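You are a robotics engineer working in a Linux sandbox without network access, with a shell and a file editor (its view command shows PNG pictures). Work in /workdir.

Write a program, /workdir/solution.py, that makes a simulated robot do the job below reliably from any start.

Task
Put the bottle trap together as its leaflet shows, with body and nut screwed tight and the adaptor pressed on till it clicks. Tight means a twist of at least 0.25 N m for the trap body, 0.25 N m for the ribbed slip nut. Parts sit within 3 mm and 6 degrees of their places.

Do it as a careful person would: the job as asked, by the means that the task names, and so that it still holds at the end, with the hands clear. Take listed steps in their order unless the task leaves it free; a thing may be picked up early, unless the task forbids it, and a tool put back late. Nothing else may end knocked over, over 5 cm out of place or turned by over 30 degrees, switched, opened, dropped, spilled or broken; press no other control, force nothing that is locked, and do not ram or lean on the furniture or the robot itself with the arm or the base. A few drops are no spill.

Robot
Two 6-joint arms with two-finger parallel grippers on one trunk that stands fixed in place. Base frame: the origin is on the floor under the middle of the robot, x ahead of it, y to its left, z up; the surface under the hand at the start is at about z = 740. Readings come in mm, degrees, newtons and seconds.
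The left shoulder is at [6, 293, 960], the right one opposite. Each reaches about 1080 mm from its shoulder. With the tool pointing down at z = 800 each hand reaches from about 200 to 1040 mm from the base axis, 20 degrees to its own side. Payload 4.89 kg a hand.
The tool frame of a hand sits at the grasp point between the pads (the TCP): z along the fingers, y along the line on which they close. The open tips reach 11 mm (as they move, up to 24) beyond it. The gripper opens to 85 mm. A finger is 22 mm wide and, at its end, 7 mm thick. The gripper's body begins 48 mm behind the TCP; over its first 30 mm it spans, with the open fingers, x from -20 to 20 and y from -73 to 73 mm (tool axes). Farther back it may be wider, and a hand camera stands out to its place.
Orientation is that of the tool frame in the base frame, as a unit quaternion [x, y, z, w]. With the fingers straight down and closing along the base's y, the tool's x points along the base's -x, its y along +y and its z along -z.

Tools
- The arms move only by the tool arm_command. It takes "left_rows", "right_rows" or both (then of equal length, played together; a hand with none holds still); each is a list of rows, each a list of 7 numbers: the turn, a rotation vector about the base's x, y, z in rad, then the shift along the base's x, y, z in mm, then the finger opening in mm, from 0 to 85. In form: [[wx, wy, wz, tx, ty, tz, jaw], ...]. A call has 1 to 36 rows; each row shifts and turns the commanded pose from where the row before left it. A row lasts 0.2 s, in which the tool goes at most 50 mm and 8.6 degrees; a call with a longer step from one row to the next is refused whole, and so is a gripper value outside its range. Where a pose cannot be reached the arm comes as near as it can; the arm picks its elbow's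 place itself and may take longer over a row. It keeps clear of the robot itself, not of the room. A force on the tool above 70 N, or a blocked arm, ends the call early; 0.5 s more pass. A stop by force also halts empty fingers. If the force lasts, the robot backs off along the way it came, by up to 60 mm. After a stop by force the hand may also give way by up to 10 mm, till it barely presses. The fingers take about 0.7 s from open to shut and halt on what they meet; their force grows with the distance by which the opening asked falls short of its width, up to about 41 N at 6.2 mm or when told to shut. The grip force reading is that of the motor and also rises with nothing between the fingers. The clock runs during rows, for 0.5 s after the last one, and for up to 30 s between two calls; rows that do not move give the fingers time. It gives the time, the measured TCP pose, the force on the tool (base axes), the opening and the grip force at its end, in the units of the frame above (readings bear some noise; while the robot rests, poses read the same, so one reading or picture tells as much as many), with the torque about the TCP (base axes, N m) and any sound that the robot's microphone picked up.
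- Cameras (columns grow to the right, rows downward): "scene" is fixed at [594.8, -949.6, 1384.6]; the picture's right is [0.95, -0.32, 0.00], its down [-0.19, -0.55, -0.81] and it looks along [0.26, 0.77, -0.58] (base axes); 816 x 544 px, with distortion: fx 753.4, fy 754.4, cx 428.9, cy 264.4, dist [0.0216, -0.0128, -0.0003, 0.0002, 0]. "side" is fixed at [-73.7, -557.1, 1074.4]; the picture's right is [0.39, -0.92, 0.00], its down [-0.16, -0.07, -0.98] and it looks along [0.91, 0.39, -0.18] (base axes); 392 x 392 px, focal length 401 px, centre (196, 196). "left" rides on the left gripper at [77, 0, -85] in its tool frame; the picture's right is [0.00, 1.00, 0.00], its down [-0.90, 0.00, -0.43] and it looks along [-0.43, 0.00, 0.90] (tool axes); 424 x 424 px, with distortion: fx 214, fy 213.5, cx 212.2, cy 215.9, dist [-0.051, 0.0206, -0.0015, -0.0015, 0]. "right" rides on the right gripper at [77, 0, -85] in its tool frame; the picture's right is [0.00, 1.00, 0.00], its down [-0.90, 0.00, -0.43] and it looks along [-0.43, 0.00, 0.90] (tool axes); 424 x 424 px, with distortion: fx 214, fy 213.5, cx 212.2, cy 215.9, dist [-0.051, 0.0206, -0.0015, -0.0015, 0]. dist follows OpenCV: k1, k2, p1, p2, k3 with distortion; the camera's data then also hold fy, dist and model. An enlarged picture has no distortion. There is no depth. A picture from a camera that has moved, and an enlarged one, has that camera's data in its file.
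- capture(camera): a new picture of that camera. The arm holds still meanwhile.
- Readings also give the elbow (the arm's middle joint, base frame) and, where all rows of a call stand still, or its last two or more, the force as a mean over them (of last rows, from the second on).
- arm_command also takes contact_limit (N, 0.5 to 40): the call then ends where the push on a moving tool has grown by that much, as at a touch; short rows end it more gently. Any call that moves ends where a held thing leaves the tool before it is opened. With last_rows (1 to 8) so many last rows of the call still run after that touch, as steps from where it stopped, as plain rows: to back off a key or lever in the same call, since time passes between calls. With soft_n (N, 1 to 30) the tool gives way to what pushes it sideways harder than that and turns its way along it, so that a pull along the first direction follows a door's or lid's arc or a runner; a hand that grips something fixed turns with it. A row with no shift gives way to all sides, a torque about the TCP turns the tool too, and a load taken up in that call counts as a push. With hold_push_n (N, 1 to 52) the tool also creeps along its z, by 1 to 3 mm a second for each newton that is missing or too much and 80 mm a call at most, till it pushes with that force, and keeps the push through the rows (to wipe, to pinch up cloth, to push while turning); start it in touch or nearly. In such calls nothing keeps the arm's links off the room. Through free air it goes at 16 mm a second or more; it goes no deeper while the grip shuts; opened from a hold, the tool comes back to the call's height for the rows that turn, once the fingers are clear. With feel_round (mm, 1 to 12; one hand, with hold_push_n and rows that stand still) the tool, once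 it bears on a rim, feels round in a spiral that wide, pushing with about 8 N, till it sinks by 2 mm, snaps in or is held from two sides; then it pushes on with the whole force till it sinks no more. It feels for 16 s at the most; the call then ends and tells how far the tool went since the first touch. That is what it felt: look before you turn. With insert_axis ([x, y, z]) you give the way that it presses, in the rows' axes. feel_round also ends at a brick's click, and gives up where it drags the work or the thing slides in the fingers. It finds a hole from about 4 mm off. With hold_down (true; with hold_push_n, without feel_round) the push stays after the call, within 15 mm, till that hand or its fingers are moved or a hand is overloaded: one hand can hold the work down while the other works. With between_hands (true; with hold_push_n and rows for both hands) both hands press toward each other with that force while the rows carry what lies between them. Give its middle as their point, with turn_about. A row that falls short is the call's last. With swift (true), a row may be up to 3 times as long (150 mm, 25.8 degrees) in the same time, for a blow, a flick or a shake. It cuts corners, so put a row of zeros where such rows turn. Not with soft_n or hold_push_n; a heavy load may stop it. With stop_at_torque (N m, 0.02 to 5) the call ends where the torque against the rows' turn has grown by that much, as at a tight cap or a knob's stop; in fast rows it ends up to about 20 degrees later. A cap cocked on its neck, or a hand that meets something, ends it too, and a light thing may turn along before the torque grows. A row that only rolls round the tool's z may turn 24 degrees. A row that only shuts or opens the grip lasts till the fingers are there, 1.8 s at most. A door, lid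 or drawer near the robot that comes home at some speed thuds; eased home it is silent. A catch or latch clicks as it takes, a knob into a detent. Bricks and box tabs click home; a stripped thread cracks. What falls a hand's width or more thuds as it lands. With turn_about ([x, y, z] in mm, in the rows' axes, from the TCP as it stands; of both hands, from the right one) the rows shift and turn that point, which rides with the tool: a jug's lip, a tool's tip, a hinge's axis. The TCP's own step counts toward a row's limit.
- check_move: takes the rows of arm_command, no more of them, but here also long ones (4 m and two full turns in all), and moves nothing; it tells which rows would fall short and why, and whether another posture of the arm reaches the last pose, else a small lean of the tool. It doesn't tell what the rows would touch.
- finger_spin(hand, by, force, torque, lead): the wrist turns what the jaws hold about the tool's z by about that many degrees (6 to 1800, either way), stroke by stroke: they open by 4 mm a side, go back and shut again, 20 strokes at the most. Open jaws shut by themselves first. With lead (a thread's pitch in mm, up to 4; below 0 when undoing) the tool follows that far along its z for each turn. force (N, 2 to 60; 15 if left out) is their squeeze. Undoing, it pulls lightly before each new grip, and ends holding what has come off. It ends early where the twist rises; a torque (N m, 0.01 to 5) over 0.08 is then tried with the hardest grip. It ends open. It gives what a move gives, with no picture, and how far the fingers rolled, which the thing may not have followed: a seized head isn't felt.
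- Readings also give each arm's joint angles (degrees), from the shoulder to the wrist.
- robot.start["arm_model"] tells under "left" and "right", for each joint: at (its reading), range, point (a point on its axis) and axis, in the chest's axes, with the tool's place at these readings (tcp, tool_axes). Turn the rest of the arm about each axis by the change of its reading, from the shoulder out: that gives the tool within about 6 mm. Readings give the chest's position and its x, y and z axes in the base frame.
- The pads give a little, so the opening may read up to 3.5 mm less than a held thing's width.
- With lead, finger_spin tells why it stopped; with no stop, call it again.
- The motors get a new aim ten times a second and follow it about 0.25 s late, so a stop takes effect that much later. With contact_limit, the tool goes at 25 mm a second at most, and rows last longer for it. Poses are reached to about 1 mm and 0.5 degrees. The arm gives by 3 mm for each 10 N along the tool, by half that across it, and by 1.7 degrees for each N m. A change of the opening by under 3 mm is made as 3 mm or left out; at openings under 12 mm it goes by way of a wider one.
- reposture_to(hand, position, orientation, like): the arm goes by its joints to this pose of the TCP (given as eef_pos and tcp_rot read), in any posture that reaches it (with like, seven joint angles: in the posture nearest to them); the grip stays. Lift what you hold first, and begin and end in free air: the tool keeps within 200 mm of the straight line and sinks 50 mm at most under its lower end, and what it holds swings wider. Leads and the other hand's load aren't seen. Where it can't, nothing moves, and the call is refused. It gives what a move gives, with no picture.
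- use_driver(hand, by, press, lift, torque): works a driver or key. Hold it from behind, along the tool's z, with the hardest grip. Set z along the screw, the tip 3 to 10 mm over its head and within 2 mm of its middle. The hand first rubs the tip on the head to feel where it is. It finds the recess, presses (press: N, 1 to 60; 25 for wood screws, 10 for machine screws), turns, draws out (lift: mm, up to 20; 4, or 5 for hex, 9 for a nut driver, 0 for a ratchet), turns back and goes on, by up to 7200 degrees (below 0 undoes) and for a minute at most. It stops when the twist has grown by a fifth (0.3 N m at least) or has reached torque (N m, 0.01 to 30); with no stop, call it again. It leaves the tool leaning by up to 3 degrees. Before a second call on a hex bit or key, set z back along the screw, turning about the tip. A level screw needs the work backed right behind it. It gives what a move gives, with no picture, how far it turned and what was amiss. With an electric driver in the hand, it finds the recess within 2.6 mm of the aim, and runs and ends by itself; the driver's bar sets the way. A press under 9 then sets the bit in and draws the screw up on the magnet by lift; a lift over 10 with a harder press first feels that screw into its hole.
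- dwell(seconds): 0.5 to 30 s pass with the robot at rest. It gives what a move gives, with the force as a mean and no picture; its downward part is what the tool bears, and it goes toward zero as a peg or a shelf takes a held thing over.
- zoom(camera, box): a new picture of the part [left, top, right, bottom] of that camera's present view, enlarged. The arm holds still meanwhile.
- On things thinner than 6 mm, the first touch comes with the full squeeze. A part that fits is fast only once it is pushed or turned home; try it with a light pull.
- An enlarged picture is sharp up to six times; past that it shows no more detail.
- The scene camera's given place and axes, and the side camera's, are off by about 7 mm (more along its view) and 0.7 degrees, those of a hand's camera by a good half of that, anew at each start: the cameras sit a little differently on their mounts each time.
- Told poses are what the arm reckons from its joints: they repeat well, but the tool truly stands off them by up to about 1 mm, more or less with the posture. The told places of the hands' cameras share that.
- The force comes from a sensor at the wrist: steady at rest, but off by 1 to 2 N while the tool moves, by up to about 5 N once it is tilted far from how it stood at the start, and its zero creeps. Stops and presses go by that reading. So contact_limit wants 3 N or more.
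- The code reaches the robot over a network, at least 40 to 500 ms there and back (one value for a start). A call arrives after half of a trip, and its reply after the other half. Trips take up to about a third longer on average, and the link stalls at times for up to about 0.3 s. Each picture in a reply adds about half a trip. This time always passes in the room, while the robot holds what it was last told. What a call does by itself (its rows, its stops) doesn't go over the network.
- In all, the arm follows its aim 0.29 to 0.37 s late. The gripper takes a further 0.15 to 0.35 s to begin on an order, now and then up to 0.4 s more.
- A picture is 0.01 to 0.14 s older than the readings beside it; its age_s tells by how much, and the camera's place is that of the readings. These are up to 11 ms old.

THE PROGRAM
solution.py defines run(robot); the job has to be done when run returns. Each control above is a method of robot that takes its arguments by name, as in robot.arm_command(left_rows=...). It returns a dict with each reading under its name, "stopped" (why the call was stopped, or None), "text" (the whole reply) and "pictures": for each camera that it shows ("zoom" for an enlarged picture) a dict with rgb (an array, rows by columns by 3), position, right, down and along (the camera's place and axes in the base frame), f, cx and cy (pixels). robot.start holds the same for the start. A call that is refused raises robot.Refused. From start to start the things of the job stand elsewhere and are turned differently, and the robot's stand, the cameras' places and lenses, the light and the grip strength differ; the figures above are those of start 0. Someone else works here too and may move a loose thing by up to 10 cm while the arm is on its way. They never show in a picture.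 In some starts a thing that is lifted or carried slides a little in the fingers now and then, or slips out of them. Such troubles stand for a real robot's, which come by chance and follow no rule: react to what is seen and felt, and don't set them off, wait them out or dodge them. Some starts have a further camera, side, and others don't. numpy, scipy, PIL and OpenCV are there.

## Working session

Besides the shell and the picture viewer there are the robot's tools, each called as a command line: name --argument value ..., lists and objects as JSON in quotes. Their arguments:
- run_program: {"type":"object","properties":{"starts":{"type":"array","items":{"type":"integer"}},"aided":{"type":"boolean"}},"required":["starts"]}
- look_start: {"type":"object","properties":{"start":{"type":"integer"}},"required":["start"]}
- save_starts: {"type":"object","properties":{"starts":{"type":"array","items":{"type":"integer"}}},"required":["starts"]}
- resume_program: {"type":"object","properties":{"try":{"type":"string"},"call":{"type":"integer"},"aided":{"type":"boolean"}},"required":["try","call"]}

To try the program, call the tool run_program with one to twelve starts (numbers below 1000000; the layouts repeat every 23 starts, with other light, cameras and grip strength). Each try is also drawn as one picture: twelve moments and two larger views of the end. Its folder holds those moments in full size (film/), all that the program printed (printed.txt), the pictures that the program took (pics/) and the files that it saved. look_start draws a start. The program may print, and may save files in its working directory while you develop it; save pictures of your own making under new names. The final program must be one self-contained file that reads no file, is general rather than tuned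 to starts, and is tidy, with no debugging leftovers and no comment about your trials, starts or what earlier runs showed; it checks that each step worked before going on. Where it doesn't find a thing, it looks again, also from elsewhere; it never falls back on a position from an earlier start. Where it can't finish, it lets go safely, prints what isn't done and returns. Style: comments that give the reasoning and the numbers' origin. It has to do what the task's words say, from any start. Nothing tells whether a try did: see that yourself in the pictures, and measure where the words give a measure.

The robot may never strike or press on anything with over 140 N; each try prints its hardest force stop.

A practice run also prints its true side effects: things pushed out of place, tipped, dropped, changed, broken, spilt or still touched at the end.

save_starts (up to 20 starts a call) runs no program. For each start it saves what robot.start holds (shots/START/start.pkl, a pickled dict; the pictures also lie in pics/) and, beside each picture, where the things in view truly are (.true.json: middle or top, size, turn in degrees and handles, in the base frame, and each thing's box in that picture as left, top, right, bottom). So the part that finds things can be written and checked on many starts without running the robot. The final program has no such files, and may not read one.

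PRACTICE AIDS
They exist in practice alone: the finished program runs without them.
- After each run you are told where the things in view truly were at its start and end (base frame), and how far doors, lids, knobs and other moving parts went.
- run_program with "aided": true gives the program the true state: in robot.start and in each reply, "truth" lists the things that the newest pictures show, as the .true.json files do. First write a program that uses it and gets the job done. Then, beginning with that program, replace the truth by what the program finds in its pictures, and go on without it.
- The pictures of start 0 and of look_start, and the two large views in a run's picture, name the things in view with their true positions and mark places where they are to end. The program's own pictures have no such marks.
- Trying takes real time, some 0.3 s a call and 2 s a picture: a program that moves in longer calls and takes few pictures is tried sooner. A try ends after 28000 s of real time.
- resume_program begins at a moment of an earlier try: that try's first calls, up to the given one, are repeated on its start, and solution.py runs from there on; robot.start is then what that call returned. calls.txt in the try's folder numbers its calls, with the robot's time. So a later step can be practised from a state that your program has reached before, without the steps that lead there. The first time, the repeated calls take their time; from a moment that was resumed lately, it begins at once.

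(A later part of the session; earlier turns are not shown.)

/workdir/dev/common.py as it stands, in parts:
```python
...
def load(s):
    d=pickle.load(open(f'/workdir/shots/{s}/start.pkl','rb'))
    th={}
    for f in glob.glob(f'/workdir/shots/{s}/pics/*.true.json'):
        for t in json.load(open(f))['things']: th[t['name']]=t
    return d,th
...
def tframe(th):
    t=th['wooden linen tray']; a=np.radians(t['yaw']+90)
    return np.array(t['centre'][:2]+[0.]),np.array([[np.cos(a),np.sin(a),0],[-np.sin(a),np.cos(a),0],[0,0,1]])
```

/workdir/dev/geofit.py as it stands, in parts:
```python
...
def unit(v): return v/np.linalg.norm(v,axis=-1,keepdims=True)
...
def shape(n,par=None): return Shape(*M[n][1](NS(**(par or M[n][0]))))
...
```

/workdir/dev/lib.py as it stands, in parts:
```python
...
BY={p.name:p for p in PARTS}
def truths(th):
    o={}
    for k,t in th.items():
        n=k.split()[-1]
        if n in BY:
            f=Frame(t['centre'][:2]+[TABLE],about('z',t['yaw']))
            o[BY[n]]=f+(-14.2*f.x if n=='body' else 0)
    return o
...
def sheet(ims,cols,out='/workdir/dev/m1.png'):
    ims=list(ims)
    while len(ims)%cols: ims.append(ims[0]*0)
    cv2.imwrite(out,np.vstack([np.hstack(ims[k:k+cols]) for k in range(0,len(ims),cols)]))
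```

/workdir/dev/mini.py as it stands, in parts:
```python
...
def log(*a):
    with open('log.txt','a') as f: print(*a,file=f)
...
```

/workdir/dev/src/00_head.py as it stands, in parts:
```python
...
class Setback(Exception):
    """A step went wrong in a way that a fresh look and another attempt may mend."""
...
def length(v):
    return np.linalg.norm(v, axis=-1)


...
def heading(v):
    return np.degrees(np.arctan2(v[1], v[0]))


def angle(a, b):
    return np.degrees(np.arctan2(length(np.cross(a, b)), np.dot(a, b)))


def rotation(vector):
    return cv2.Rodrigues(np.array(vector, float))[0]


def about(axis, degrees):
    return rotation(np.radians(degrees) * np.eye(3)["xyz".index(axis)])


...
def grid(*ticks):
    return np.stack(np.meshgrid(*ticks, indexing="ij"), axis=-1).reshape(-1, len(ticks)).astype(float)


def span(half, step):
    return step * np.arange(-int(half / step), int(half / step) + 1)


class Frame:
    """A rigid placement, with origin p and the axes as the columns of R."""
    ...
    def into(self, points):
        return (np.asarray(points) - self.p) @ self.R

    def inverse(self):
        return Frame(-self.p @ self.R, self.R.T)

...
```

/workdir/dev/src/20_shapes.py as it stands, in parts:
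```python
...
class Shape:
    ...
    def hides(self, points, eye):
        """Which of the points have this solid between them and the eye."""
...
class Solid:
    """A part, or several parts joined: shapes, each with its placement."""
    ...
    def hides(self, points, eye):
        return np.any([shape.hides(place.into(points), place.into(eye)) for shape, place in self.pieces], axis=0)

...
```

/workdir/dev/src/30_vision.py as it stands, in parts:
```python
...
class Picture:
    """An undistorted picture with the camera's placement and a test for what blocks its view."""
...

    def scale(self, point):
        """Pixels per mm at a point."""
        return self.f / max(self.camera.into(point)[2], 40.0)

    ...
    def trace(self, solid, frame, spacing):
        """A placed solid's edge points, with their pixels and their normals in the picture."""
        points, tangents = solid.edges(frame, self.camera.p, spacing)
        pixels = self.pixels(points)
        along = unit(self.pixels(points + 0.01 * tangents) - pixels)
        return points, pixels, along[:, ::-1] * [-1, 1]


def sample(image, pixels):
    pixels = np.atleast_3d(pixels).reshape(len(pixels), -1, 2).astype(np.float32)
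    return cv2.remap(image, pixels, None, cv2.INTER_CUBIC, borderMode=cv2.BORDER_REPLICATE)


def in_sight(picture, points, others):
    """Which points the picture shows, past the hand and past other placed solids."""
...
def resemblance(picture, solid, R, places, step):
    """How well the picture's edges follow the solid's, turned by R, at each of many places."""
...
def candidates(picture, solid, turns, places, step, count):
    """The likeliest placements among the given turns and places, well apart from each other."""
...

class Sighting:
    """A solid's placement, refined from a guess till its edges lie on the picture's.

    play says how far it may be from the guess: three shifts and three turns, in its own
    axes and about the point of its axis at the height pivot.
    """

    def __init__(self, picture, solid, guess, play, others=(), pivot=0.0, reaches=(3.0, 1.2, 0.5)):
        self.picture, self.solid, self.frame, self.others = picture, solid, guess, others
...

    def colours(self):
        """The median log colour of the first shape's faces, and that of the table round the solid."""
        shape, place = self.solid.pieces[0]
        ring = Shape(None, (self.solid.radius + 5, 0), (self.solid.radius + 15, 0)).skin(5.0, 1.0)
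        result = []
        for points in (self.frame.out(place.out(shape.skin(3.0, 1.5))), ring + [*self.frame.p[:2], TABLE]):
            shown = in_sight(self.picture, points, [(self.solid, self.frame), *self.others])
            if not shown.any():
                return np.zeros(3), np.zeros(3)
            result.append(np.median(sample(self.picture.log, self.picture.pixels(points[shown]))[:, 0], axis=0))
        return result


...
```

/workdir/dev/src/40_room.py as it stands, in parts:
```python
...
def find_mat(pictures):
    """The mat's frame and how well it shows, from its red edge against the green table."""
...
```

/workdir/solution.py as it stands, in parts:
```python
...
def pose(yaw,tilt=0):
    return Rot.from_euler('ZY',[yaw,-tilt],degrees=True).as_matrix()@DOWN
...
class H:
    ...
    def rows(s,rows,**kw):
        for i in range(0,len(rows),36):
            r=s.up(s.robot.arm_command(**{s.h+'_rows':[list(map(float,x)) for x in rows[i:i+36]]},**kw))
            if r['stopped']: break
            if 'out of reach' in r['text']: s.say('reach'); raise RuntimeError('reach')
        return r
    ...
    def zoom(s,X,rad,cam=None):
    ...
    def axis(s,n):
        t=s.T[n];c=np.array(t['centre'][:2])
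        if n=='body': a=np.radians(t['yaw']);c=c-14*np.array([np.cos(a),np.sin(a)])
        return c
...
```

```bash
cd /workdir/dev; cat > src/50_arm.py <<'E'


# ---------------------------------------------------------------------------
# The arm
# ---------------------------------------------------------------------------

ROLL_LIMIT = 166.0  # the last joint's range is 175 either way


def tip_depth(gap):
    """How far the fingertips reach past the TCP: they swing on links 57 mm long."""
    return 11 + 57.15 * (np.sqrt(1 - ((gap / 2 - 5) / 57.15) ** 2) - 0.755)


def hand_boxes(gap):
    """The hand as boxes in (x, |y|, z) of the tool frame: their low and high corners.

    The first three are the finger, then come the gripper's body, the wrist and the camera.
    """
    y, tip = gap / 2, tip_depth(gap)
    boxes = np.array([
        [(-11, y, tip - 20), (11, y + 8, tip)],
        [(-13, y, tip - 45), (13, y + 18, tip - 20)],
        [(-20, y, -48), (20, min(73, y + 42), tip - 40)],
        [(-20, -1, -78), (20, 73, -48)],
        [(-40, -1, -105), (40, 62, -67)],
        [(-66, -1, -190), (45, 45, -105)],
        [(35, -1, -135), (105, 25, -70)]], float)
    return boxes[:, 0], boxes[:, 1]


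def hand_hides(points, eye, gap):
    """Which points (tool frame) the fingers or the gripper's body hide from the hand's camera."""
    low, high = (corners[:5, None] for corners in hand_boxes(gap))
    hidden = np.zeros(len(points), bool)
    for mirror in ([1, 1, 1], [1, -1, 1]):
        a, b = ((corner - eye * mirror) / ((points - eye) * mirror + 1e-9) for corner in (low - 0.8, high + 0.8))
        hidden |= (np.minimum(a, b).max(axis=2).clip(0) < np.maximum(a, b).min(axis=2).clip(None, 1)).any(axis=0)
    return hidden


class Arm:
    """One arm: its kinematics, its moves and its camera."""

    def __init__(self, robot, side):
        self.robot, self.side, self.readings = robot, side, {}
        self.note(robot.start)
        self.opening = min(85.0, self.gap)
        model = robot.start["arm_model"][side]
        joints = np.vstack([model["point"], model["tcp"]]) + robot.start["chest position"]
        hinge = np.array(model["axis"][1])
        self.base = joints[0]
        # The shoulder, elbow and wrist lie in parallel planes, each offset from the base's axis.
        self.offsets = (joints[2:6] - self.base) @ hinge
        links = np.diff(joints, axis=0)
        self.upper, self.fore = length(np.cross(links[2:4], hinge))
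        self.knuckle, self.hand = length(links[5:7])
        self.lens = Picture(robot.start["pictures"][side])
        self.mount = self.pose.inverse() @ self.lens.camera

    def note(self, reply):
        prefix = self.side + "_"
        self.readings.update({key[len(prefix):]: value for key, value in reply.items() if key.startswith(prefix)})
        self.pose = Frame(self.readings["eef_pos"], Rotation.from_quat(self.readings["tcp_rot"]).as_matrix())
        self.gap = self.readings["finger_gap"]
        self.push, self.twist = self.readings["force"][2], self.readings["wrist_torque"][2]
        return reply

    # Kinematics

    def plane(self, p, z):
        """For a TCP and tool axis: the wrist's centre, the hinge axis and the last link's direction."""
        wrist = p - self.hand * z
        out = wrist - self.base
        bearing = np.arctan2(out[1], out[0]) - np.arcsin(np.clip(self.offsets[3] / length(out[:2]), -1, 1))
        hinge = np.array([-np.sin(bearing), np.cos(bearing), 0])
        return wrist, hinge, unit(np.cross(z, hinge))

    def roll(self, pose):
        """The last joint's angle, anticlockwise as seen from behind the hand."""
        link = self.plane(pose.p, pose.z)[2]
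        return heading([-link @ pose.x, -link @ pose.y])

    def posed(self, p, roll, z=-UP):
        link = self.plane(np.asarray(p, float), z)[2]
        return Frame(p, np.column_stack([-link, np.cross(link, z), z]) @ about("z", -roll))

    def limbs(self, pose):
        """Points along the arm's links, elbow up; None if the pose is out of reach."""
        wrist, hinge, link = self.plane(pose.p, pose.z)
        knuckle = wrist - self.knuckle * link
        chord = knuckle - self.offsets[3] * hinge - self.base
        far = length(chord)
        # The last 8 mm of the reach take the elbow's last 16 degrees, where it steers badly.
        if not 200 < far < self.upper + self.fore - 8 or abs(self.roll(pose)) > ROLL_LIMIT + 3:
            return None
        along = (far ** 2 + self.upper ** 2 - self.fore ** 2) / (2 * far)
        elbow = (along * chord + np.sqrt(self.upper ** 2 - along ** 2) * np.cross(chord, hinge)) / far
        forearm = self.base + self.offsets[1] * hinge + np.linspace(elbow, chord, 6)
        return np.vstack([forearm, knuckle, wrist])

    def between(self, a, b, step=35.0, turn=7.5):
        """Poses from a to b. Going by the last joint's angle keeps off its end stop."""
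        rolls, tilt = (self.roll(a), self.roll(b)), angle(a.z, b.z)
        count = max(1, int(np.ceil(max(length(b.p - a.p) / step, np.hypot(rolls[1] - rolls[0], tilt) / turn))))
        while True:
            poses = [a] + [self.posed(a.p + s * (b.p - a.p), rolls[0] + s * (rolls[1] - rolls[0]),
                                      rotation(np.radians(s * tilt) * unit(np.cross(a.z, b.z))) @ a.z)
                           for s in np.arange(1, count + 1) / count]
            if min(np.sum(m.R * n.R) for m, n in zip(poses, poses[1:])) > 1 + 2 * np.cos(np.radians(turn + 0.5)):
                return poses[1:]
            count += 1 + count // 10

    # Moves

    def play(self, rows, **options):
        """Run rows of a turn and a shift; tells why they were stopped, if they were."""
        for k in range(0, len(rows), 36):
            batch = [[*map(float, row), float(self.opening)] for row in rows[k:k + 36]]
            self.reply = self.note(self.robot.arm_command(**{self.side + "_rows": batch}, **options))
            if self.reply["stopped"]:
                return self.reply["stopped"]
            if "out of reach" in self.reply["text"]:
                raise Setback("the arm could not reach a pose")
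        return None

    def follow(self, poses, **options):
        poses = [self.pose, *poses]
        return self.play([np.r_[Rotation.from_matrix(b.R @ a.R.T).as_rotvec(), b.p - a.p]
                          for a, b in zip(poses, poses[1:] + poses[-1:])], **options)

    def move(self, *stations, step=35.0, turn=7.5):
        legs = zip([self.pose, *stations], stations)
        stopped = self.follow([pose for a, b in legs for pose in self.between(a, b, step, turn)])
        if stopped:
            raise Setback(stopped)

    def feel(self, pose, step=4.0, limit=5.0):
        """Go toward a pose till something is touched; tells whether it was."""
        stopped = self.follow(self.between(self.pose, pose, step), contact_limit=limit)
        if stopped and "left the tool" in stopped:
            raise Setback(stopped)
        return bool(stopped)

    def fingers(self, opening):
        self.opening = opening
        self.play(np.zeros((3, 6)))

    # The hand's camera

    def picture(self, points=None):
        """The camera's whole view, or an enlarged picture of the part that holds the points."""
        if points is None:
            reply = self.robot.capture(camera=self.side)
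        else:
            self.lens.camera = self.pose @ self.mount
            reply = self.robot.zoom(camera=self.side, box=self.lens.box(points))
        self.note(reply)
        return self.view(reply["pictures"][self.side if points is None else "zoom"], self.pose, self.gap)

    def view(self, data, pose, gap):
        return Picture(data, pose @ self.mount, lambda points: hand_hides(pose.into(points), self.mount.p, gap))
E
python - <<'E'
s=open('src/30_vision.py').read()
s=s.replace('''    def scale(self, point):''','''    def box(self, points):
        """The box round some points, with a margin, at the picture's aspect and within it."""
        pixels = self.pixels(points).clip(0, self.size)
        low, high = pixels.min(axis=0), pixels.max(axis=0)
        half = self.size / 2 * np.clip(((high - low + 20) / self.size).max(), 1 / 6, 1)
        middle = np.clip((low + high) / 2, half, self.size - half)
        return [int(round(v)) for v in (*(middle - half), *(middle + half))]

    def scale(self, point):''')
open('src/30_vision.py','w').write(s)
E
cat > exp1.py <<'E'

import pickle
def run(robot):
    out=[]
    sc,mat=find_mat([Picture(robot.start['pictures'][k]) for k in ('scene','left','right')])
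    arm,idle=sorted((Arm(robot,s) for s in ('left','right')),key=lambda a:length(a.base-mat.p))
    s=np.sign(idle.base[1])
    idle.move(idle.posed([idle.pose.p[0],idle.pose.p[1],1100],0),idle.posed([330,s*150,1100],0))
    scene=Picture(robot.start['pictures']['scene'])
    def keep(tag,r,k): arm.note(r);out.append((tag,r['pictures'][k],arm.pose.p,arm.pose.R,arm.gap,r.get('truth'),[k for k in r]))
    corners=mat.out(grid([-215,250],[-188,232],[0,60]))
    keep('scenezoom',robot.zoom(camera='scene',box=scene.box(corners)),'zoom')
    c=mat.out([-30,-20,0])
    for roll in (-100,0,100):
        P=arm.posed([*c[:2],940],roll);P=P+(-30*P.x)
        arm.move(P);print(roll,arm.roll(arm.pose),arm.readings['joint angles'],arm.readings['elbow'],arm.limbs(arm.pose)[0])
        keep('over',robot.capture(camera=arm.side),arm.side)
        keep('overzoom',robot.zoom(camera=arm.side,box=[106,20,318,232]),'zoom')
    T={t['name'].split()[-1]:t for t in out[0][5]}
    n=min(('bowl','nut','adaptor','washer'),key=lambda n:length(np.array(T[n]['centre'])-c));print(n)
    for roll in (130,0,-130):
        arm.move(arm.posed([*T[n]['centre'][:2],865],roll))
        arm.lens.camera=arm.pose@arm.mount
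        keep('close '+n,robot.zoom(camera=arm.side,box=arm.lens.box(np.array(T[n]['centre'])+grid([-30,30],[-30,30],[-25,25]))),'zoom')
    if arm.side=='right':
      for gap,a in ((85,0),(40,0),(6,0),(6,90)):
        h=heading(scene.camera.p-c)+180+a
        arm.move(Frame([*c[:2],880],about('z',h)@np.diag([-1.,1,-1]))) if abs(arm.roll(Frame([*c[:2],880],about('z',h)@np.diag([-1.,1,-1]))))<160 else arm.move(Frame([*c[:2],880],about('z',h+180)@np.diag([-1.,1,-1])))
        arm.fingers(gap)
        keep('hand',robot.zoom(camera='scene',box=scene.box(arm.pose.out(grid([-70,100],[-70,70],[-170,25])))),'zoom')
        keep('fingers',robot.capture(camera=arm.side),arm.side)
    pickle.dump((out,robot.start,arm.side),open('e1.pkl','wb'))
E
cat src/*.py exp1.py > ../solution.py
```

```text
(no output)
```

run_program --starts '[10,9,2]' --aided true

```text
start 10: the program ran to its end; ended at 57 s after 33 calls; force stops 0; side effects: none; picture: runs/015_start10/film.png
truly, at the start (base frame, mm): trap bowl middle [797.0, -414.0, 768.0], turned -71.0 degrees; scrap sieve middle [583.0, -282.0, 775.0], turned 129.0 degrees; bowl seal middle [727.0, -220.0, 743.0], turned 43.0 degrees; inlet tube middle [876.0, -376.0, 785.0], turned -144.0 degrees; tube washer middle [834.0, -330.0, 743.0], turned 124.0 degrees; trap body middle [870.0, -246.0, 780.0], turned -133.0 degrees; ribbed slip nut middle [788.0, -172.0, 752.0], turned 37.0 degrees; waste adaptor middle [647.0, -338.0, 758.0], turned -67.0 degrees; wooden linen tray middle [608.0, -566.0, 751.0], turned -135.0 degrees; hand towel middle [410.0, -668.0, 760.0], its own corners [[505.0, -706.0, 741.0], [473.0, -614.0, 741.0], [255.0, -668.0, 741.0], [425.0, -650.0, 768.0]], 24% lying open
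truly, at the end (base frame, mm): trap bowl middle [797.0, -414.0, 768.0], turned -71.0 degrees; scrap sieve middle [583.0, -282.0, 775.0], turned 129.0 degrees; bowl seal middle [727.0, -220.0, 743.0], turned 43.0 degrees; inlet tube middle [876.0, -376.0, 785.0], turned -144.0 degrees; tube washer middle [834.0, -330.0, 743.0], turned 124.0 degrees; trap body middle [870.0, -246.0, 780.0], turned -133.0 degrees; ribbed slip nut middle [788.0, -172.0, 752.0], turned 37.0 degrees; waste adaptor middle [647.0, -338.0, 758.0], turned -67.0 degrees; wooden linen tray middle [608.0, -566.0, 751.0], turned -135.0 degrees; leaflet middle [1079.0, -551.0, 873.0], turned -135.0 degrees
-100 -97.70052950176535 [-4.2, 32.7, 0.0, 77.4, 109.9, 90.0, 97.7] [290.0, -430.0, 1317.0] [ 298.073547   -430.6386143  1311.87178315]
0 0.37392184491731645 [-1.8, 37.9, 0.0, 68.8, 106.5, 89.9, -0.3] [321.0, -421.0, 1295.1] [ 324.07564666 -421.11943896 1292.98021003]
100 97.62965633500143 [0.5, 34.1, 0.0, 75.2, 109.1, 89.8, -97.7] [298.2, -410.9, 1312.0] [ 305.08238905 -410.67110187 1307.06182471]
washer

start 9: the program ran to its end; ended at 31 s after 17 calls; force stops 0; side effects: none; picture: runs/015_start9/film.png
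truly, at the start (base frame, mm): trap bowl middle [674.0, 323.0, 768.0], turned -13.0 degrees; scrap sieve middle [461.0, 568.0, 775.0], turned -66.0 degrees; bowl seal middle [612.0, 556.0, 743.0], turned 24.0 degrees; inlet tube middle [599.0, 412.0, 785.0], turned -34.0 degrees; tube washer middle [777.0, 278.0, 743.0], turned -42.0 degrees; trap body middle [744.0, 474.0, 780.0], turned -14.0 degrees; ribbed slip nut middle [533.0, 455.0, 752.0], turned -99.0 degrees; waste adaptor middle [478.0, 364.0, 758.0], turned -48.0 degrees; wooden linen tray middle [630.0, 80.0, 751.0], turned -90.0 degrees; hand towel middle [562.0, -133.0, 760.0], its own corners [[656.0, -92.0, 741.0], [569.0, -49.0, 741.0], [453.0, -242.0, 741.0], [560.0, -109.0, 768.0]], 24% lying open
truly, at the end (base frame, mm): trap bowl middle [674.0, 323.0, 768.0], turned -13.0 degrees; scrap sieve middle [461.0, 568.0, 775.0], turned -66.0 degrees; bowl seal middle [612.0, 556.0, 743.0], turned 24.0 degrees; inlet tube middle [599.0, 412.0, 785.0], turned -34.0 degrees; tube washer middle [777.0, 278.0, 743.0], turned -42.0 degrees; trap body middle [744.0, 474.0, 780.0], turned -14.0 degrees; ribbed slip nut middle [533.0, 455.0, 752.0], turned -99.0 degrees; waste adaptor middle [478.0, 364.0, 758.0], turned -48.0 degrees; leaflet middle [934.0, 424.0, 873.0], turned -90.0 degrees; wooden linen tray middle [630.0, 80.0, 751.0], turned -90.0 degrees; hand towel middle [562.0, -133.0, 760.0], its own corners [[656.0, -92.0, 741.0], [569.0, -49.0, 741.0], [453.0, -242.0, 741.0], [560.0, -109.0, 768.0]], 24% lying open
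-100 -96.54211242899717 [-7.2, 6.5, 0.0, 114.2, 120.5, 90.1, -96.5] [109.0, 419.2, 1381.9] [ 144.72473919  423.52131328 1376.48838309]
0 0.32799802115594046 [-10.7, 9.5, 0.0, 110.8, 120.4, 90.2, 0.3] [130.0, 426.1, 1379.0] [ 163.42776905  432.50557084 1372.06524333]
100 96.19888203781166 [-14.4, 4.1, 0.0, 116.9, 121.1, 90.1, 96.2] [91.2, 421.0, 1384.1] [ 129.45136556  430.51512174 1379.18706517]
nut

start 2: the program ran to its end; ended at 62 s after 33 calls; force stops 0; side effects: none; picture: runs/015_start2/film.png
truly, at the start (base frame, mm): trap bowl middle [913.0, -191.0, 768.0], turned -8.0 degrees; scrap sieve middle [790.0, -119.0, 775.0], turned -150.0 degrees; bowl seal middle [877.0, -366.0, 743.0], turned -37.0 degrees; inlet tube middle [756.0, -289.0, 785.0], turned -81.0 degrees; tube washer middle [875.0, -105.0, 743.0], turned -76.0 degrees; trap body middle [1035.0, -264.0, 780.0], turned -87.0 degrees; ribbed slip nut middle [850.0, -263.0, 752.0], turned -37.0 degrees; waste adaptor middle [704.0, -227.0, 758.0], turned -161.0 degrees; wooden linen tray middle [679.0, -495.0, 751.0], turned -135.0 degrees; hand towel middle [480.0, -597.0, 760.0], its own corners [[575.0, -635.0, 741.0], [544.0, -543.0, 741.0], [325.0, -598.0, 741.0], [496.0, -579.0, 768.0]], 24% lying open
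truly, at the end (base frame, mm): trap bowl middle [913.0, -191.0, 768.0], turned -8.0 degrees; scrap sieve middle [790.0, -119.0, 775.0], turned -150.0 degrees; bowl seal middle [877.0, -366.0, 743.0], turned -37.0 degrees; inlet tube middle [756.0, -289.0, 785.0], turned -81.0 degrees; tube washer middle [875.0, -105.0, 743.0], turned -76.0 degrees; trap body middle [1035.0, -264.0, 780.0], turned -87.0 degrees; ribbed slip nut middle [850.0, -263.0, 752.0], turned -37.0 degrees; waste adaptor middle [704.0, -227.0, 758.0], turned -161.0 degrees; wooden linen tray middle [679.0, -495.0, 751.0], turned -135.0 degrees; leaflet middle [1137.0, -467.0, 873.0], turned -135.0 degrees
-100 -97.94800282137422 [1.6, 44.8, 0.0, 56.7, 101.2, 90.2, 98.0] [358.9, -404.1, 1261.0] [ 354.67942418 -404.67511738 1266.22340481]
0 0.014094377977751094 [3.6, 52.0, 0.0, 43.6, 95.4, 90.0, -0.1] [394.0, -392.0, 1222.0] [ 381.60226219 -392.47284801 1236.83966358]
100 98.12452924090863 [5.8, 46.7, 0.0, 53.3, 99.5, 90.0, -98.2] [367.0, -382.0, 1251.0] [ 360.19200856 -382.26821915 1258.83143115]
nut
```

```bash
ls /workdir/runs
```

```text
002_start1
004_start12
005_start10
006_start10
007_start10
008_start10
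009_start10
010_start10
011_start10
012_start10
013_start10
014_start10
015_start10
015_start2
015_start9
```

```bash
cd /workdir/dev; python - <<'E'
s=open('src/50_arm.py').read()
s=s.replace('''        self.knuckle, self.hand = length(links[5:7])
''','''        self.knuckle = length(np.cross(joints[7] - joints[5], self.pose.z))
        self.hand = (joints[7] - joints[5]) @ self.pose.z
''').replace('''        links = np.diff(joints, axis=0)
        self.upper, self.fore = length(np.cross(links[2:4], hinge))
''','''        self.upper, self.fore = length(np.cross(joints[3:5] - joints[2:4], hinge))
''')
open('src/50_arm.py','w').write(s)
E
cat >> lib.py <<'E'
class Fake:
    def __init__(s,start): s.start=start
def boxes_on(im,pic,pose,gap,k=1,n=7):
    for j,(lo,hi) in enumerate(zip(*hand_boxes(gap))):
        if j>=n: break
        for m in (1,-1):
            C=grid(*zip(lo,hi));q=pic.pixels(pose.out(C*[1,m,1]))*k
            for a in range(8):
                for b in (1,2,4):
                    if not a&b and not(lo[1]<0 and b!=2 and not a&2): cv2.line(im,tuple(q[a].astype(int)),tuple(q[a|b].astype(int)),[(0,255,255),(255,0,255),(0,255,0)][j%3],1,cv2.LINE_AA)
    return im
E
cat > t_box.py <<'E'
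from lib import *
out,st,side=pickle.load(open('../runs/015_start10/e1.pkl','rb'))
arm=Arm(Fake(st),side);print(arm.upper,arm.fore,arm.knuckle,arm.hand,arm.offsets,arm.limbs(arm.pose)[0],st['right_elbow']);print(out[1][6])
pic=Picture(out[0][1]);T=truths({t['name']:t for t in out[0][5]})
A=[]
for p in (BOWL,TUBE,NUT,SEAL,WASHER):
    f=candidates(pic,p,[Frame()],T[p].p+grid(span(36,1.5),span(36,1.5),[0]),1.5,1)[0];A.append(pic.pixels(f.p)-pic.pixels(T[p].p))
d=np.median(A,0)/pic.f;print(np.array(A))
ims=[]
for tag,data,p,R,gap,_,_ in out:
    if tag=='hand':
        pic=Picture(data);pic.centre+=d*pic.f
        im=(255*(data['rgb'][:,:,::-1]/255.)**.5).astype(np.uint8).copy()
        ims.append(boxes_on(im,pic,Frame(p,R),gap)[:,170:650])
sheet(ims,4)
E
python t_box.py
```

```text
424.9436357650569 391.93939571823574 100.11643525192233 241.99991610008396 [138.01   7.04   7.04 134.04] [  50.79 -406.65 1384.59] [51.0, -406.8, 1385.1]
['stopped', 'text', 'taken', 'truth', 'pictures']
[[  6.58  25.69]
 [  7.79  26.41]
 [  8.15  23.23]
 [  6.81  24.14]
 [ -2.4  -23.13]]
```

View /workdir/dev/m1.png

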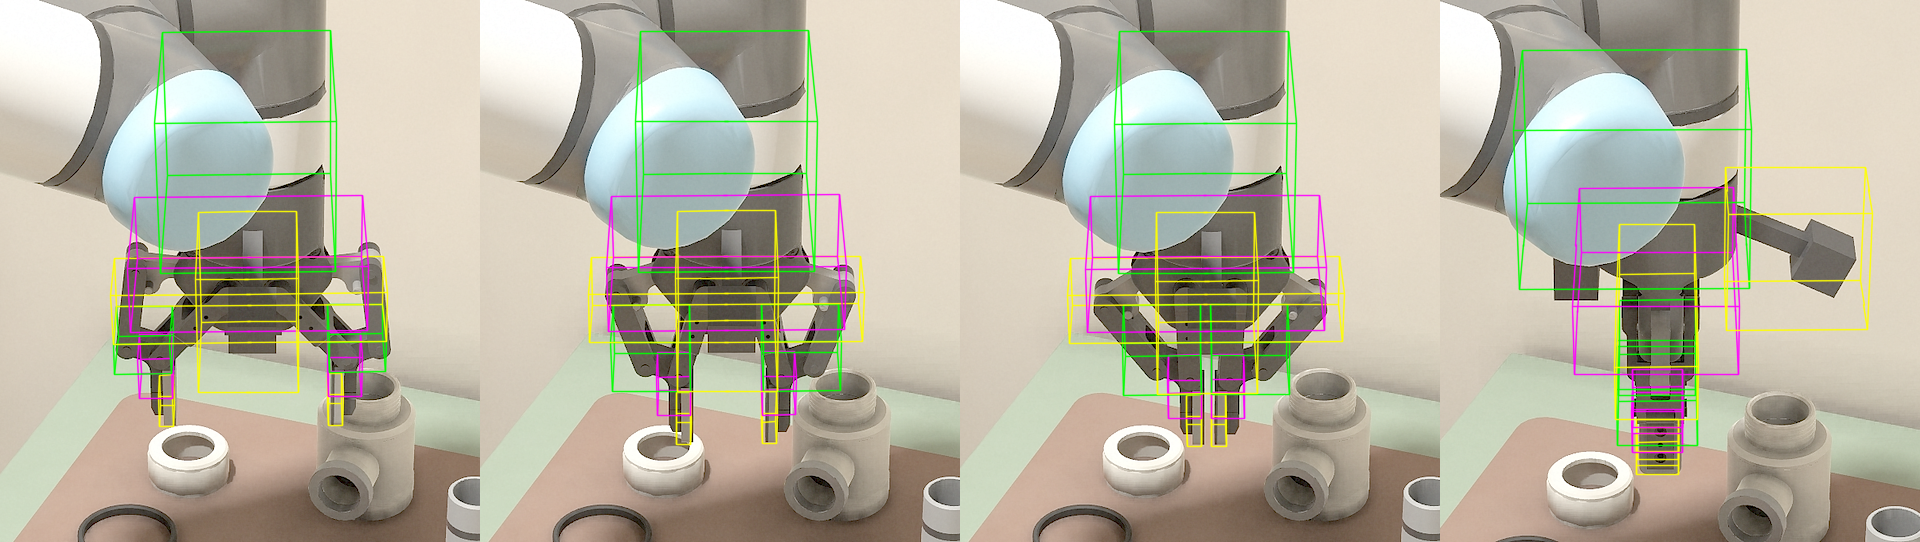

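```bash
cd /workdir/dev; python - <<'E'
s=open('src/50_arm.py').read()
a=s.index('        [(-11, y, tip - 20)');b=s.index('    return boxes[:, 0]')
s=s[:a]+'''        [(-11, y, tip - 5), (11, y + 9, tip)],
        [(-11, y, tip - 40), (11, y + 14.5, tip - 5)],
        [(-20, y, -48), (20, min(73, y + 42), tip - 38)],
        [(-20, -1, -78), (20, min(73, y + 56), -48)],
        [(-38, -1, -105), (38, 50, -67)],
        [(-66, -1, -190), (45, 45, -105)],
        [(35, -1, -128), (100, 16, -78)]], float)
'''+s[b:]
s=s.replace('''        self.note(reply)
        return self.view''','''        return self.view''')
open('src/50_arm.py','w').write(s)
s=open('src/30_vision.py').read()
a=s.index('\n    def colours(self)');b=s.index('\n\nSEEDS')
s=s[:a]+s[b:]
s=s.replace('''class Sighting:''','''def colour_match(picture, solid, frame, others=()):
    """How much more of the solid's silhouette than of its surround has its colour (up to 1)."""
    pixels = picture.pixels(frame.out(solid.skin))
    cell = 1.5 * picture.scale(frame.at(solid.height / 2))
    low, high = np.clip([pixels.min(axis=0) - 5 * cell, pixels.max(axis=0) + 5 * cell], 0, picture.size - 1)
    ticks = [np.arange(a, b + cell, cell) for a, b in zip(low, high)]
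    pixels = grid(*ticks)
    rays = unit(np.column_stack([(pixels - picture.centre) / picture.f, np.ones(len(pixels))]))
    far = length(frame.at(solid.height / 2) - picture.camera.p)
    inside = solid.hides(frame.into(picture.camera.out(2 * far * rays)), frame.into(picture.camera.p))
    near = cv2.dilate(inside.reshape(len(ticks[0]), -1).astype(np.uint8), np.ones((7, 7), np.uint8)).ravel() > 0
    near[near] = in_sight(picture, picture.camera.out(far * rays[near]), others)
    inside = inside[near]
    if min(inside.sum(), (~inside).sum()) < 20:
        return 0.0
    red, green, blue = sample(picture.log, pixels[near])[:, 0].T
    # The parts are neutral, blue or deep green, on a red mat and a pale green table.
    tint = green - (red + blue) / 2
    light = green - np.median(green[~inside])
    tests = {
        "white": (np.abs(tint - 0.02) < 0.06) & (light > -0.3),
        "grey": (np.abs(tint) < 0.06) & (light > -0.7) & (light < 0.4),
        "black": (light < -0.3) & (tint < 0.2) & (blue < red + 0.1),
        "green": tint > 0.27,
        "blue": blue - red > np.median((blue - red)[~inside]) + 0.3}
    like = np.any([tests[shape.colour] for shape, _ in solid.pieces], axis=0)
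    return like[inside].mean() * (1 - like[~inside].mean())


class Sighting:''')
open('src/30_vision.py','w').write(s)
E
cat > t_det.py <<'E'
from lib import *
from multiprocessing import Pool
cv2.setNumThreads(1)
TRUNK=Solid('b',BODY.pieces[0])
def job(s):
    d,th=load(s);out=[]
    if 'wooden linen tray' not in th: return out
    o,R=tframe(th);c=o+R.T@[-42,318,740];T=truths(th)
    for cam in ('scene','left' if c[1]>0 else 'right'):
        if cam=='scene': pic=Picture(d['pictures'][cam])
        else: a=Arm(Fake(d),cam);pic=a.view(d['pictures'][cam],a.pose,85)
        sc,m=find_mat([pic]);off=m.p-c
        places=m.out(grid(np.arange(-215,225,2.),np.arange(-188,225,2.),[0]))
        for p in PARTS:
            if p not in T: continue
            q=p if p.round else TRUNK
            vis=in_sight(pic,pic.trace(q,T[p]+off,3)[0],[(k,v+off) for k,v in T.items() if k is not p]).mean()
            t=time.time();C=candidates(pic,q,[Frame()],places,2.,24);t1=time.time()-t
            for k,f in enumerate(C):
                c0=colour_match(pic,q,f);e=length((f.p-off-T[p].p)[:2])
                if c0<.15 and e>14: continue
                g=Sighting(pic,q,f,np.array([5,5,5,.7,.7,1]),reaches=(2,1))
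                out.append((s,cam,p.name,k,length((g.frame.p-off-T[p].p)[:2]),resemblance(pic,q,np.eye(3),g.frame.p[None],1.)[0],g.support,vis,c0,colour_match(pic,q,g.frame),time.time()-t,g.frame.p,g.shown))
    return out
if __name__=='__main__':
    with Pool(2) as P: O=sum(P.map(job,range(40)),[])
    pickle.dump(O,open('det.pkl','wb'))
E
cat > t_det2.py <<'E'
from lib import *
O=pickle.load(open('det.pkl','rb'));bad=[]
for hand in (0,1):
  for p in BY:
    o=[x for x in O if x[2]==p and (x[1]!='scene')==hand and x[7]>.7 and x[12]>.5];G={}
    for x in o: G.setdefault(x[0],[]).append(x)
    sc=lambda x:x[6]*x[9]
    tr=[max([x for x in g if x[4]<14],key=sc,default=None) for g in G.values()]
    fa=[max([x for x in g if x[4]>=14],key=sc,default=None) for g in G.values()]
    miss=[s for s,t in zip(G,tr) if t is None];T=np.array([t[3:11] for t in tr if t]);F=np.array([t[3:11] for t in fa if t]+[[0]*8])
    w=[(t,f) for t,f in zip(tr,fa) if t and f and sc(f)>sc(t)];bad+=w
    q=lambda a:np.percentile(a,[0,10,50,90,100])
    print(hand,p,len(G),'miss',miss,'wrong',[t[0] for t,f in w],'rank',T[:,0].max(),'sup',q(T[:,3])[:3],q(F[:,3])[2:],'col',q(T[:,6])[:3],q(F[:,6])[2:],'c0 %.2f'%T[:,5].min(),'prod',q(T[:,3]*T[:,6])[:3],q(F[:,3]*F[:,6])[2:])
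E
time python t_det.py; python t_det2.py
```

```text
0 bowl 39 miss [] wrong [15] rank 23.0 sup [0.31 0.45 0.52] [0.27 0.33 0.35] col [0.09 0.48 0.72] [0.44 0.5  0.56] c0 0.09 prod [0.04 0.23 0.38] [0.12 0.15 0.17]
0 sieve 39 miss [] wrong [] rank 17.0 sup [0.32 0.34 0.43] [0.21 0.24 0.32] col [0.55 0.75 0.86] [0.48 0.53 0.77] c0 0.54 prod [0.19 0.26 0.37] [0.1  0.12 0.24]
0 seal 38 miss [28] wrong [] rank 20.0 sup [0.38 0.42 0.51] [0.25 0.29 0.3 ] col [0.69 0.78 0.85] [0.37 0.42 0.48] c0 0.11 prod [0.27 0.34 0.43] [0.09 0.11 0.12]
0 body 39 miss [] wrong [7, 15] rank 21.0 sup [0.24 0.38 0.5 ] [0.24 0.3  0.32] col [0.17 0.4  0.58] [0.59 0.69 0.77] c0 0.16 prod [0.08 0.14 0.29] [0.14 0.18 0.22]
0 tube 39 miss [] wrong [7, 10, 13, 25, 26, 27, 30, 32] rank 21.0 sup [0.35 0.46 0.53] [0.27 0.33 0.41] col [0.04 0.12 0.31] [0.35 0.51 0.58] c0 0.04 prod [0.02 0.06 0.16] [0.09 0.13 0.18]
0 washer 38 miss [] wrong [] rank 23.0 sup [0.29 0.39 0.44] [0.21 0.35 0.35] col [0.49 0.56 0.83] [0.13 0.23 0.24] c0 0.19 prod [0.17 0.24 0.36] [0.04 0.05 0.05]
0 nut 39 miss [] wrong [7, 12, 15, 38] rank 13.0 sup [0.41 0.49 0.57] [0.36 0.4  0.47] col [0.08 0.16 0.58] [0.34 0.39 0.48] c0 0.11 prod [0.05 0.09 0.34] [0.12 0.15 0.17]
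0 adaptor 39 miss [] wrong [21] rank 17.0 sup [0.26 0.35 0.44] [0.23 0.28 0.4 ] col [0.16 0.5  0.77] [0.41 0.52 0.69] c0 0.15 prod [0.05 0.21 0.34] [0.1  0.12 0.16]
1 bowl 25 miss [] wrong [] rank 11.0 sup [0.33 0.38 0.47] [0.28 0.33 0.37] col [0.25 0.45 0.67] [0.43 0.57 0.62] c0 0.29 prod [0.11 0.2  0.28] [0.11 0.16 0.19]
1 sieve 24 miss [] wrong [] rank 23.0 sup [0.29 0.34 0.38] [0.21 0.22 0.24] col [0.68 0.74 0.85] [0.44 0.48 0.48] c0 0.60 prod [0.22 0.25 0.32] [0.09 0.1  0.11]
1 seal 21 miss [] wrong [] rank 23.0 sup [0.47 0.5  0.57] [0.25 0.32 0.35] col [0.7  0.75 0.81] [0.36 0.44 0.47] c0 0.04 prod [0.35 0.39 0.45] [0.09 0.11 0.14]
1 body 20 miss [] wrong [13, 37] rank 8.0 sup [0.31 0.34 0.38] [0.28 0.32 0.37] col [0.23 0.35 0.63] [0.44 0.61 0.63] c0 0.24 prod [0.08 0.12 0.23] [0.12 0.17 0.2 ]
1 tube 19 miss [] wrong [1, 3, 6, 7, 9, 26, 27, 30, 36, 37] rank 14.0 sup [0.24 0.3  0.42] [0.24 0.3  0.32] col [0.04 0.05 0.26] [0.3  0.43 0.56] c0 0.03 prod [0.02 0.02 0.08] [0.08 0.11 0.18]
1 washer 23 miss [] wrong [] rank 21.0 sup [0.35 0.43 0.5 ] [0.25 0.25 0.26] col [0.56 0.63 0.75] [0.24 0.24 0.24] c0 0.01 prod [0.21 0.3  0.37] [0.06 0.06 0.06]
1 nut 19 miss [] wrong [7, 11] rank 23.0 sup [0.27 0.4  0.5 ] [0.36 0.4  0.49] col [0.15 0.24 0.54] [0.33 0.41 0.46] c0 0.17 prod [0.07 0.12 0.26] [0.12 0.14 0.16]
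1 adaptor 25 miss [] wrong [] rank 14.0 sup [0.32 0.33 0.4 ] [0.26 0.35 0.38] col [0.36 0.47 0.82] [0.35 0.49 0.51] c0 0.29 prod [0.13 0.17 0.31] [0.1  0.12 0.17]
real	2m2.316s
user	3m48.122s
sys	0m7.743s
```

```bash
cd /workdir/dev; cat > t_v.py <<'E'
from lib import *
rows=[]
for s in (7,15,27):
    d,th=load(s);pic=Picture(d['pictures']['scene']);T=truths(th)
    q=pic.pixels(np.array([f.p+[0,0,30] for f in T.values()]));c=((q.min(0)+q.max(0))/2).astype(int);c=c.clip([210,140],[816-210,544-140])
    L=pic.log[c[1]-140:c[1]+140,c[0]-210:c[0]+210];r,g,b=L.transpose(2,0,1)
    im=(255*((np.exp(L)-20)/255).clip(0,1)**.7)[:,:,::-1]
    cm=lambda a,k:cv2.applyColorMap((128+a*k).clip(0,255).astype('u1'),cv2.COLORMAP_TURBO)
    rows.append(np.hstack([im,cm(g-(r+b)/2,500),cm(b-r+.25,350)]))
cv2.imwrite('m1.png',cv2.resize(np.vstack(rows),None,fx=1.3,fy=1.3))
E
python t_v.py
```

```text
[ WARN:0@0.249] global loadsave.cpp:1063 imwrite_ Unsupported depth image for selected encoder is fallbacked to CV_8U.
```

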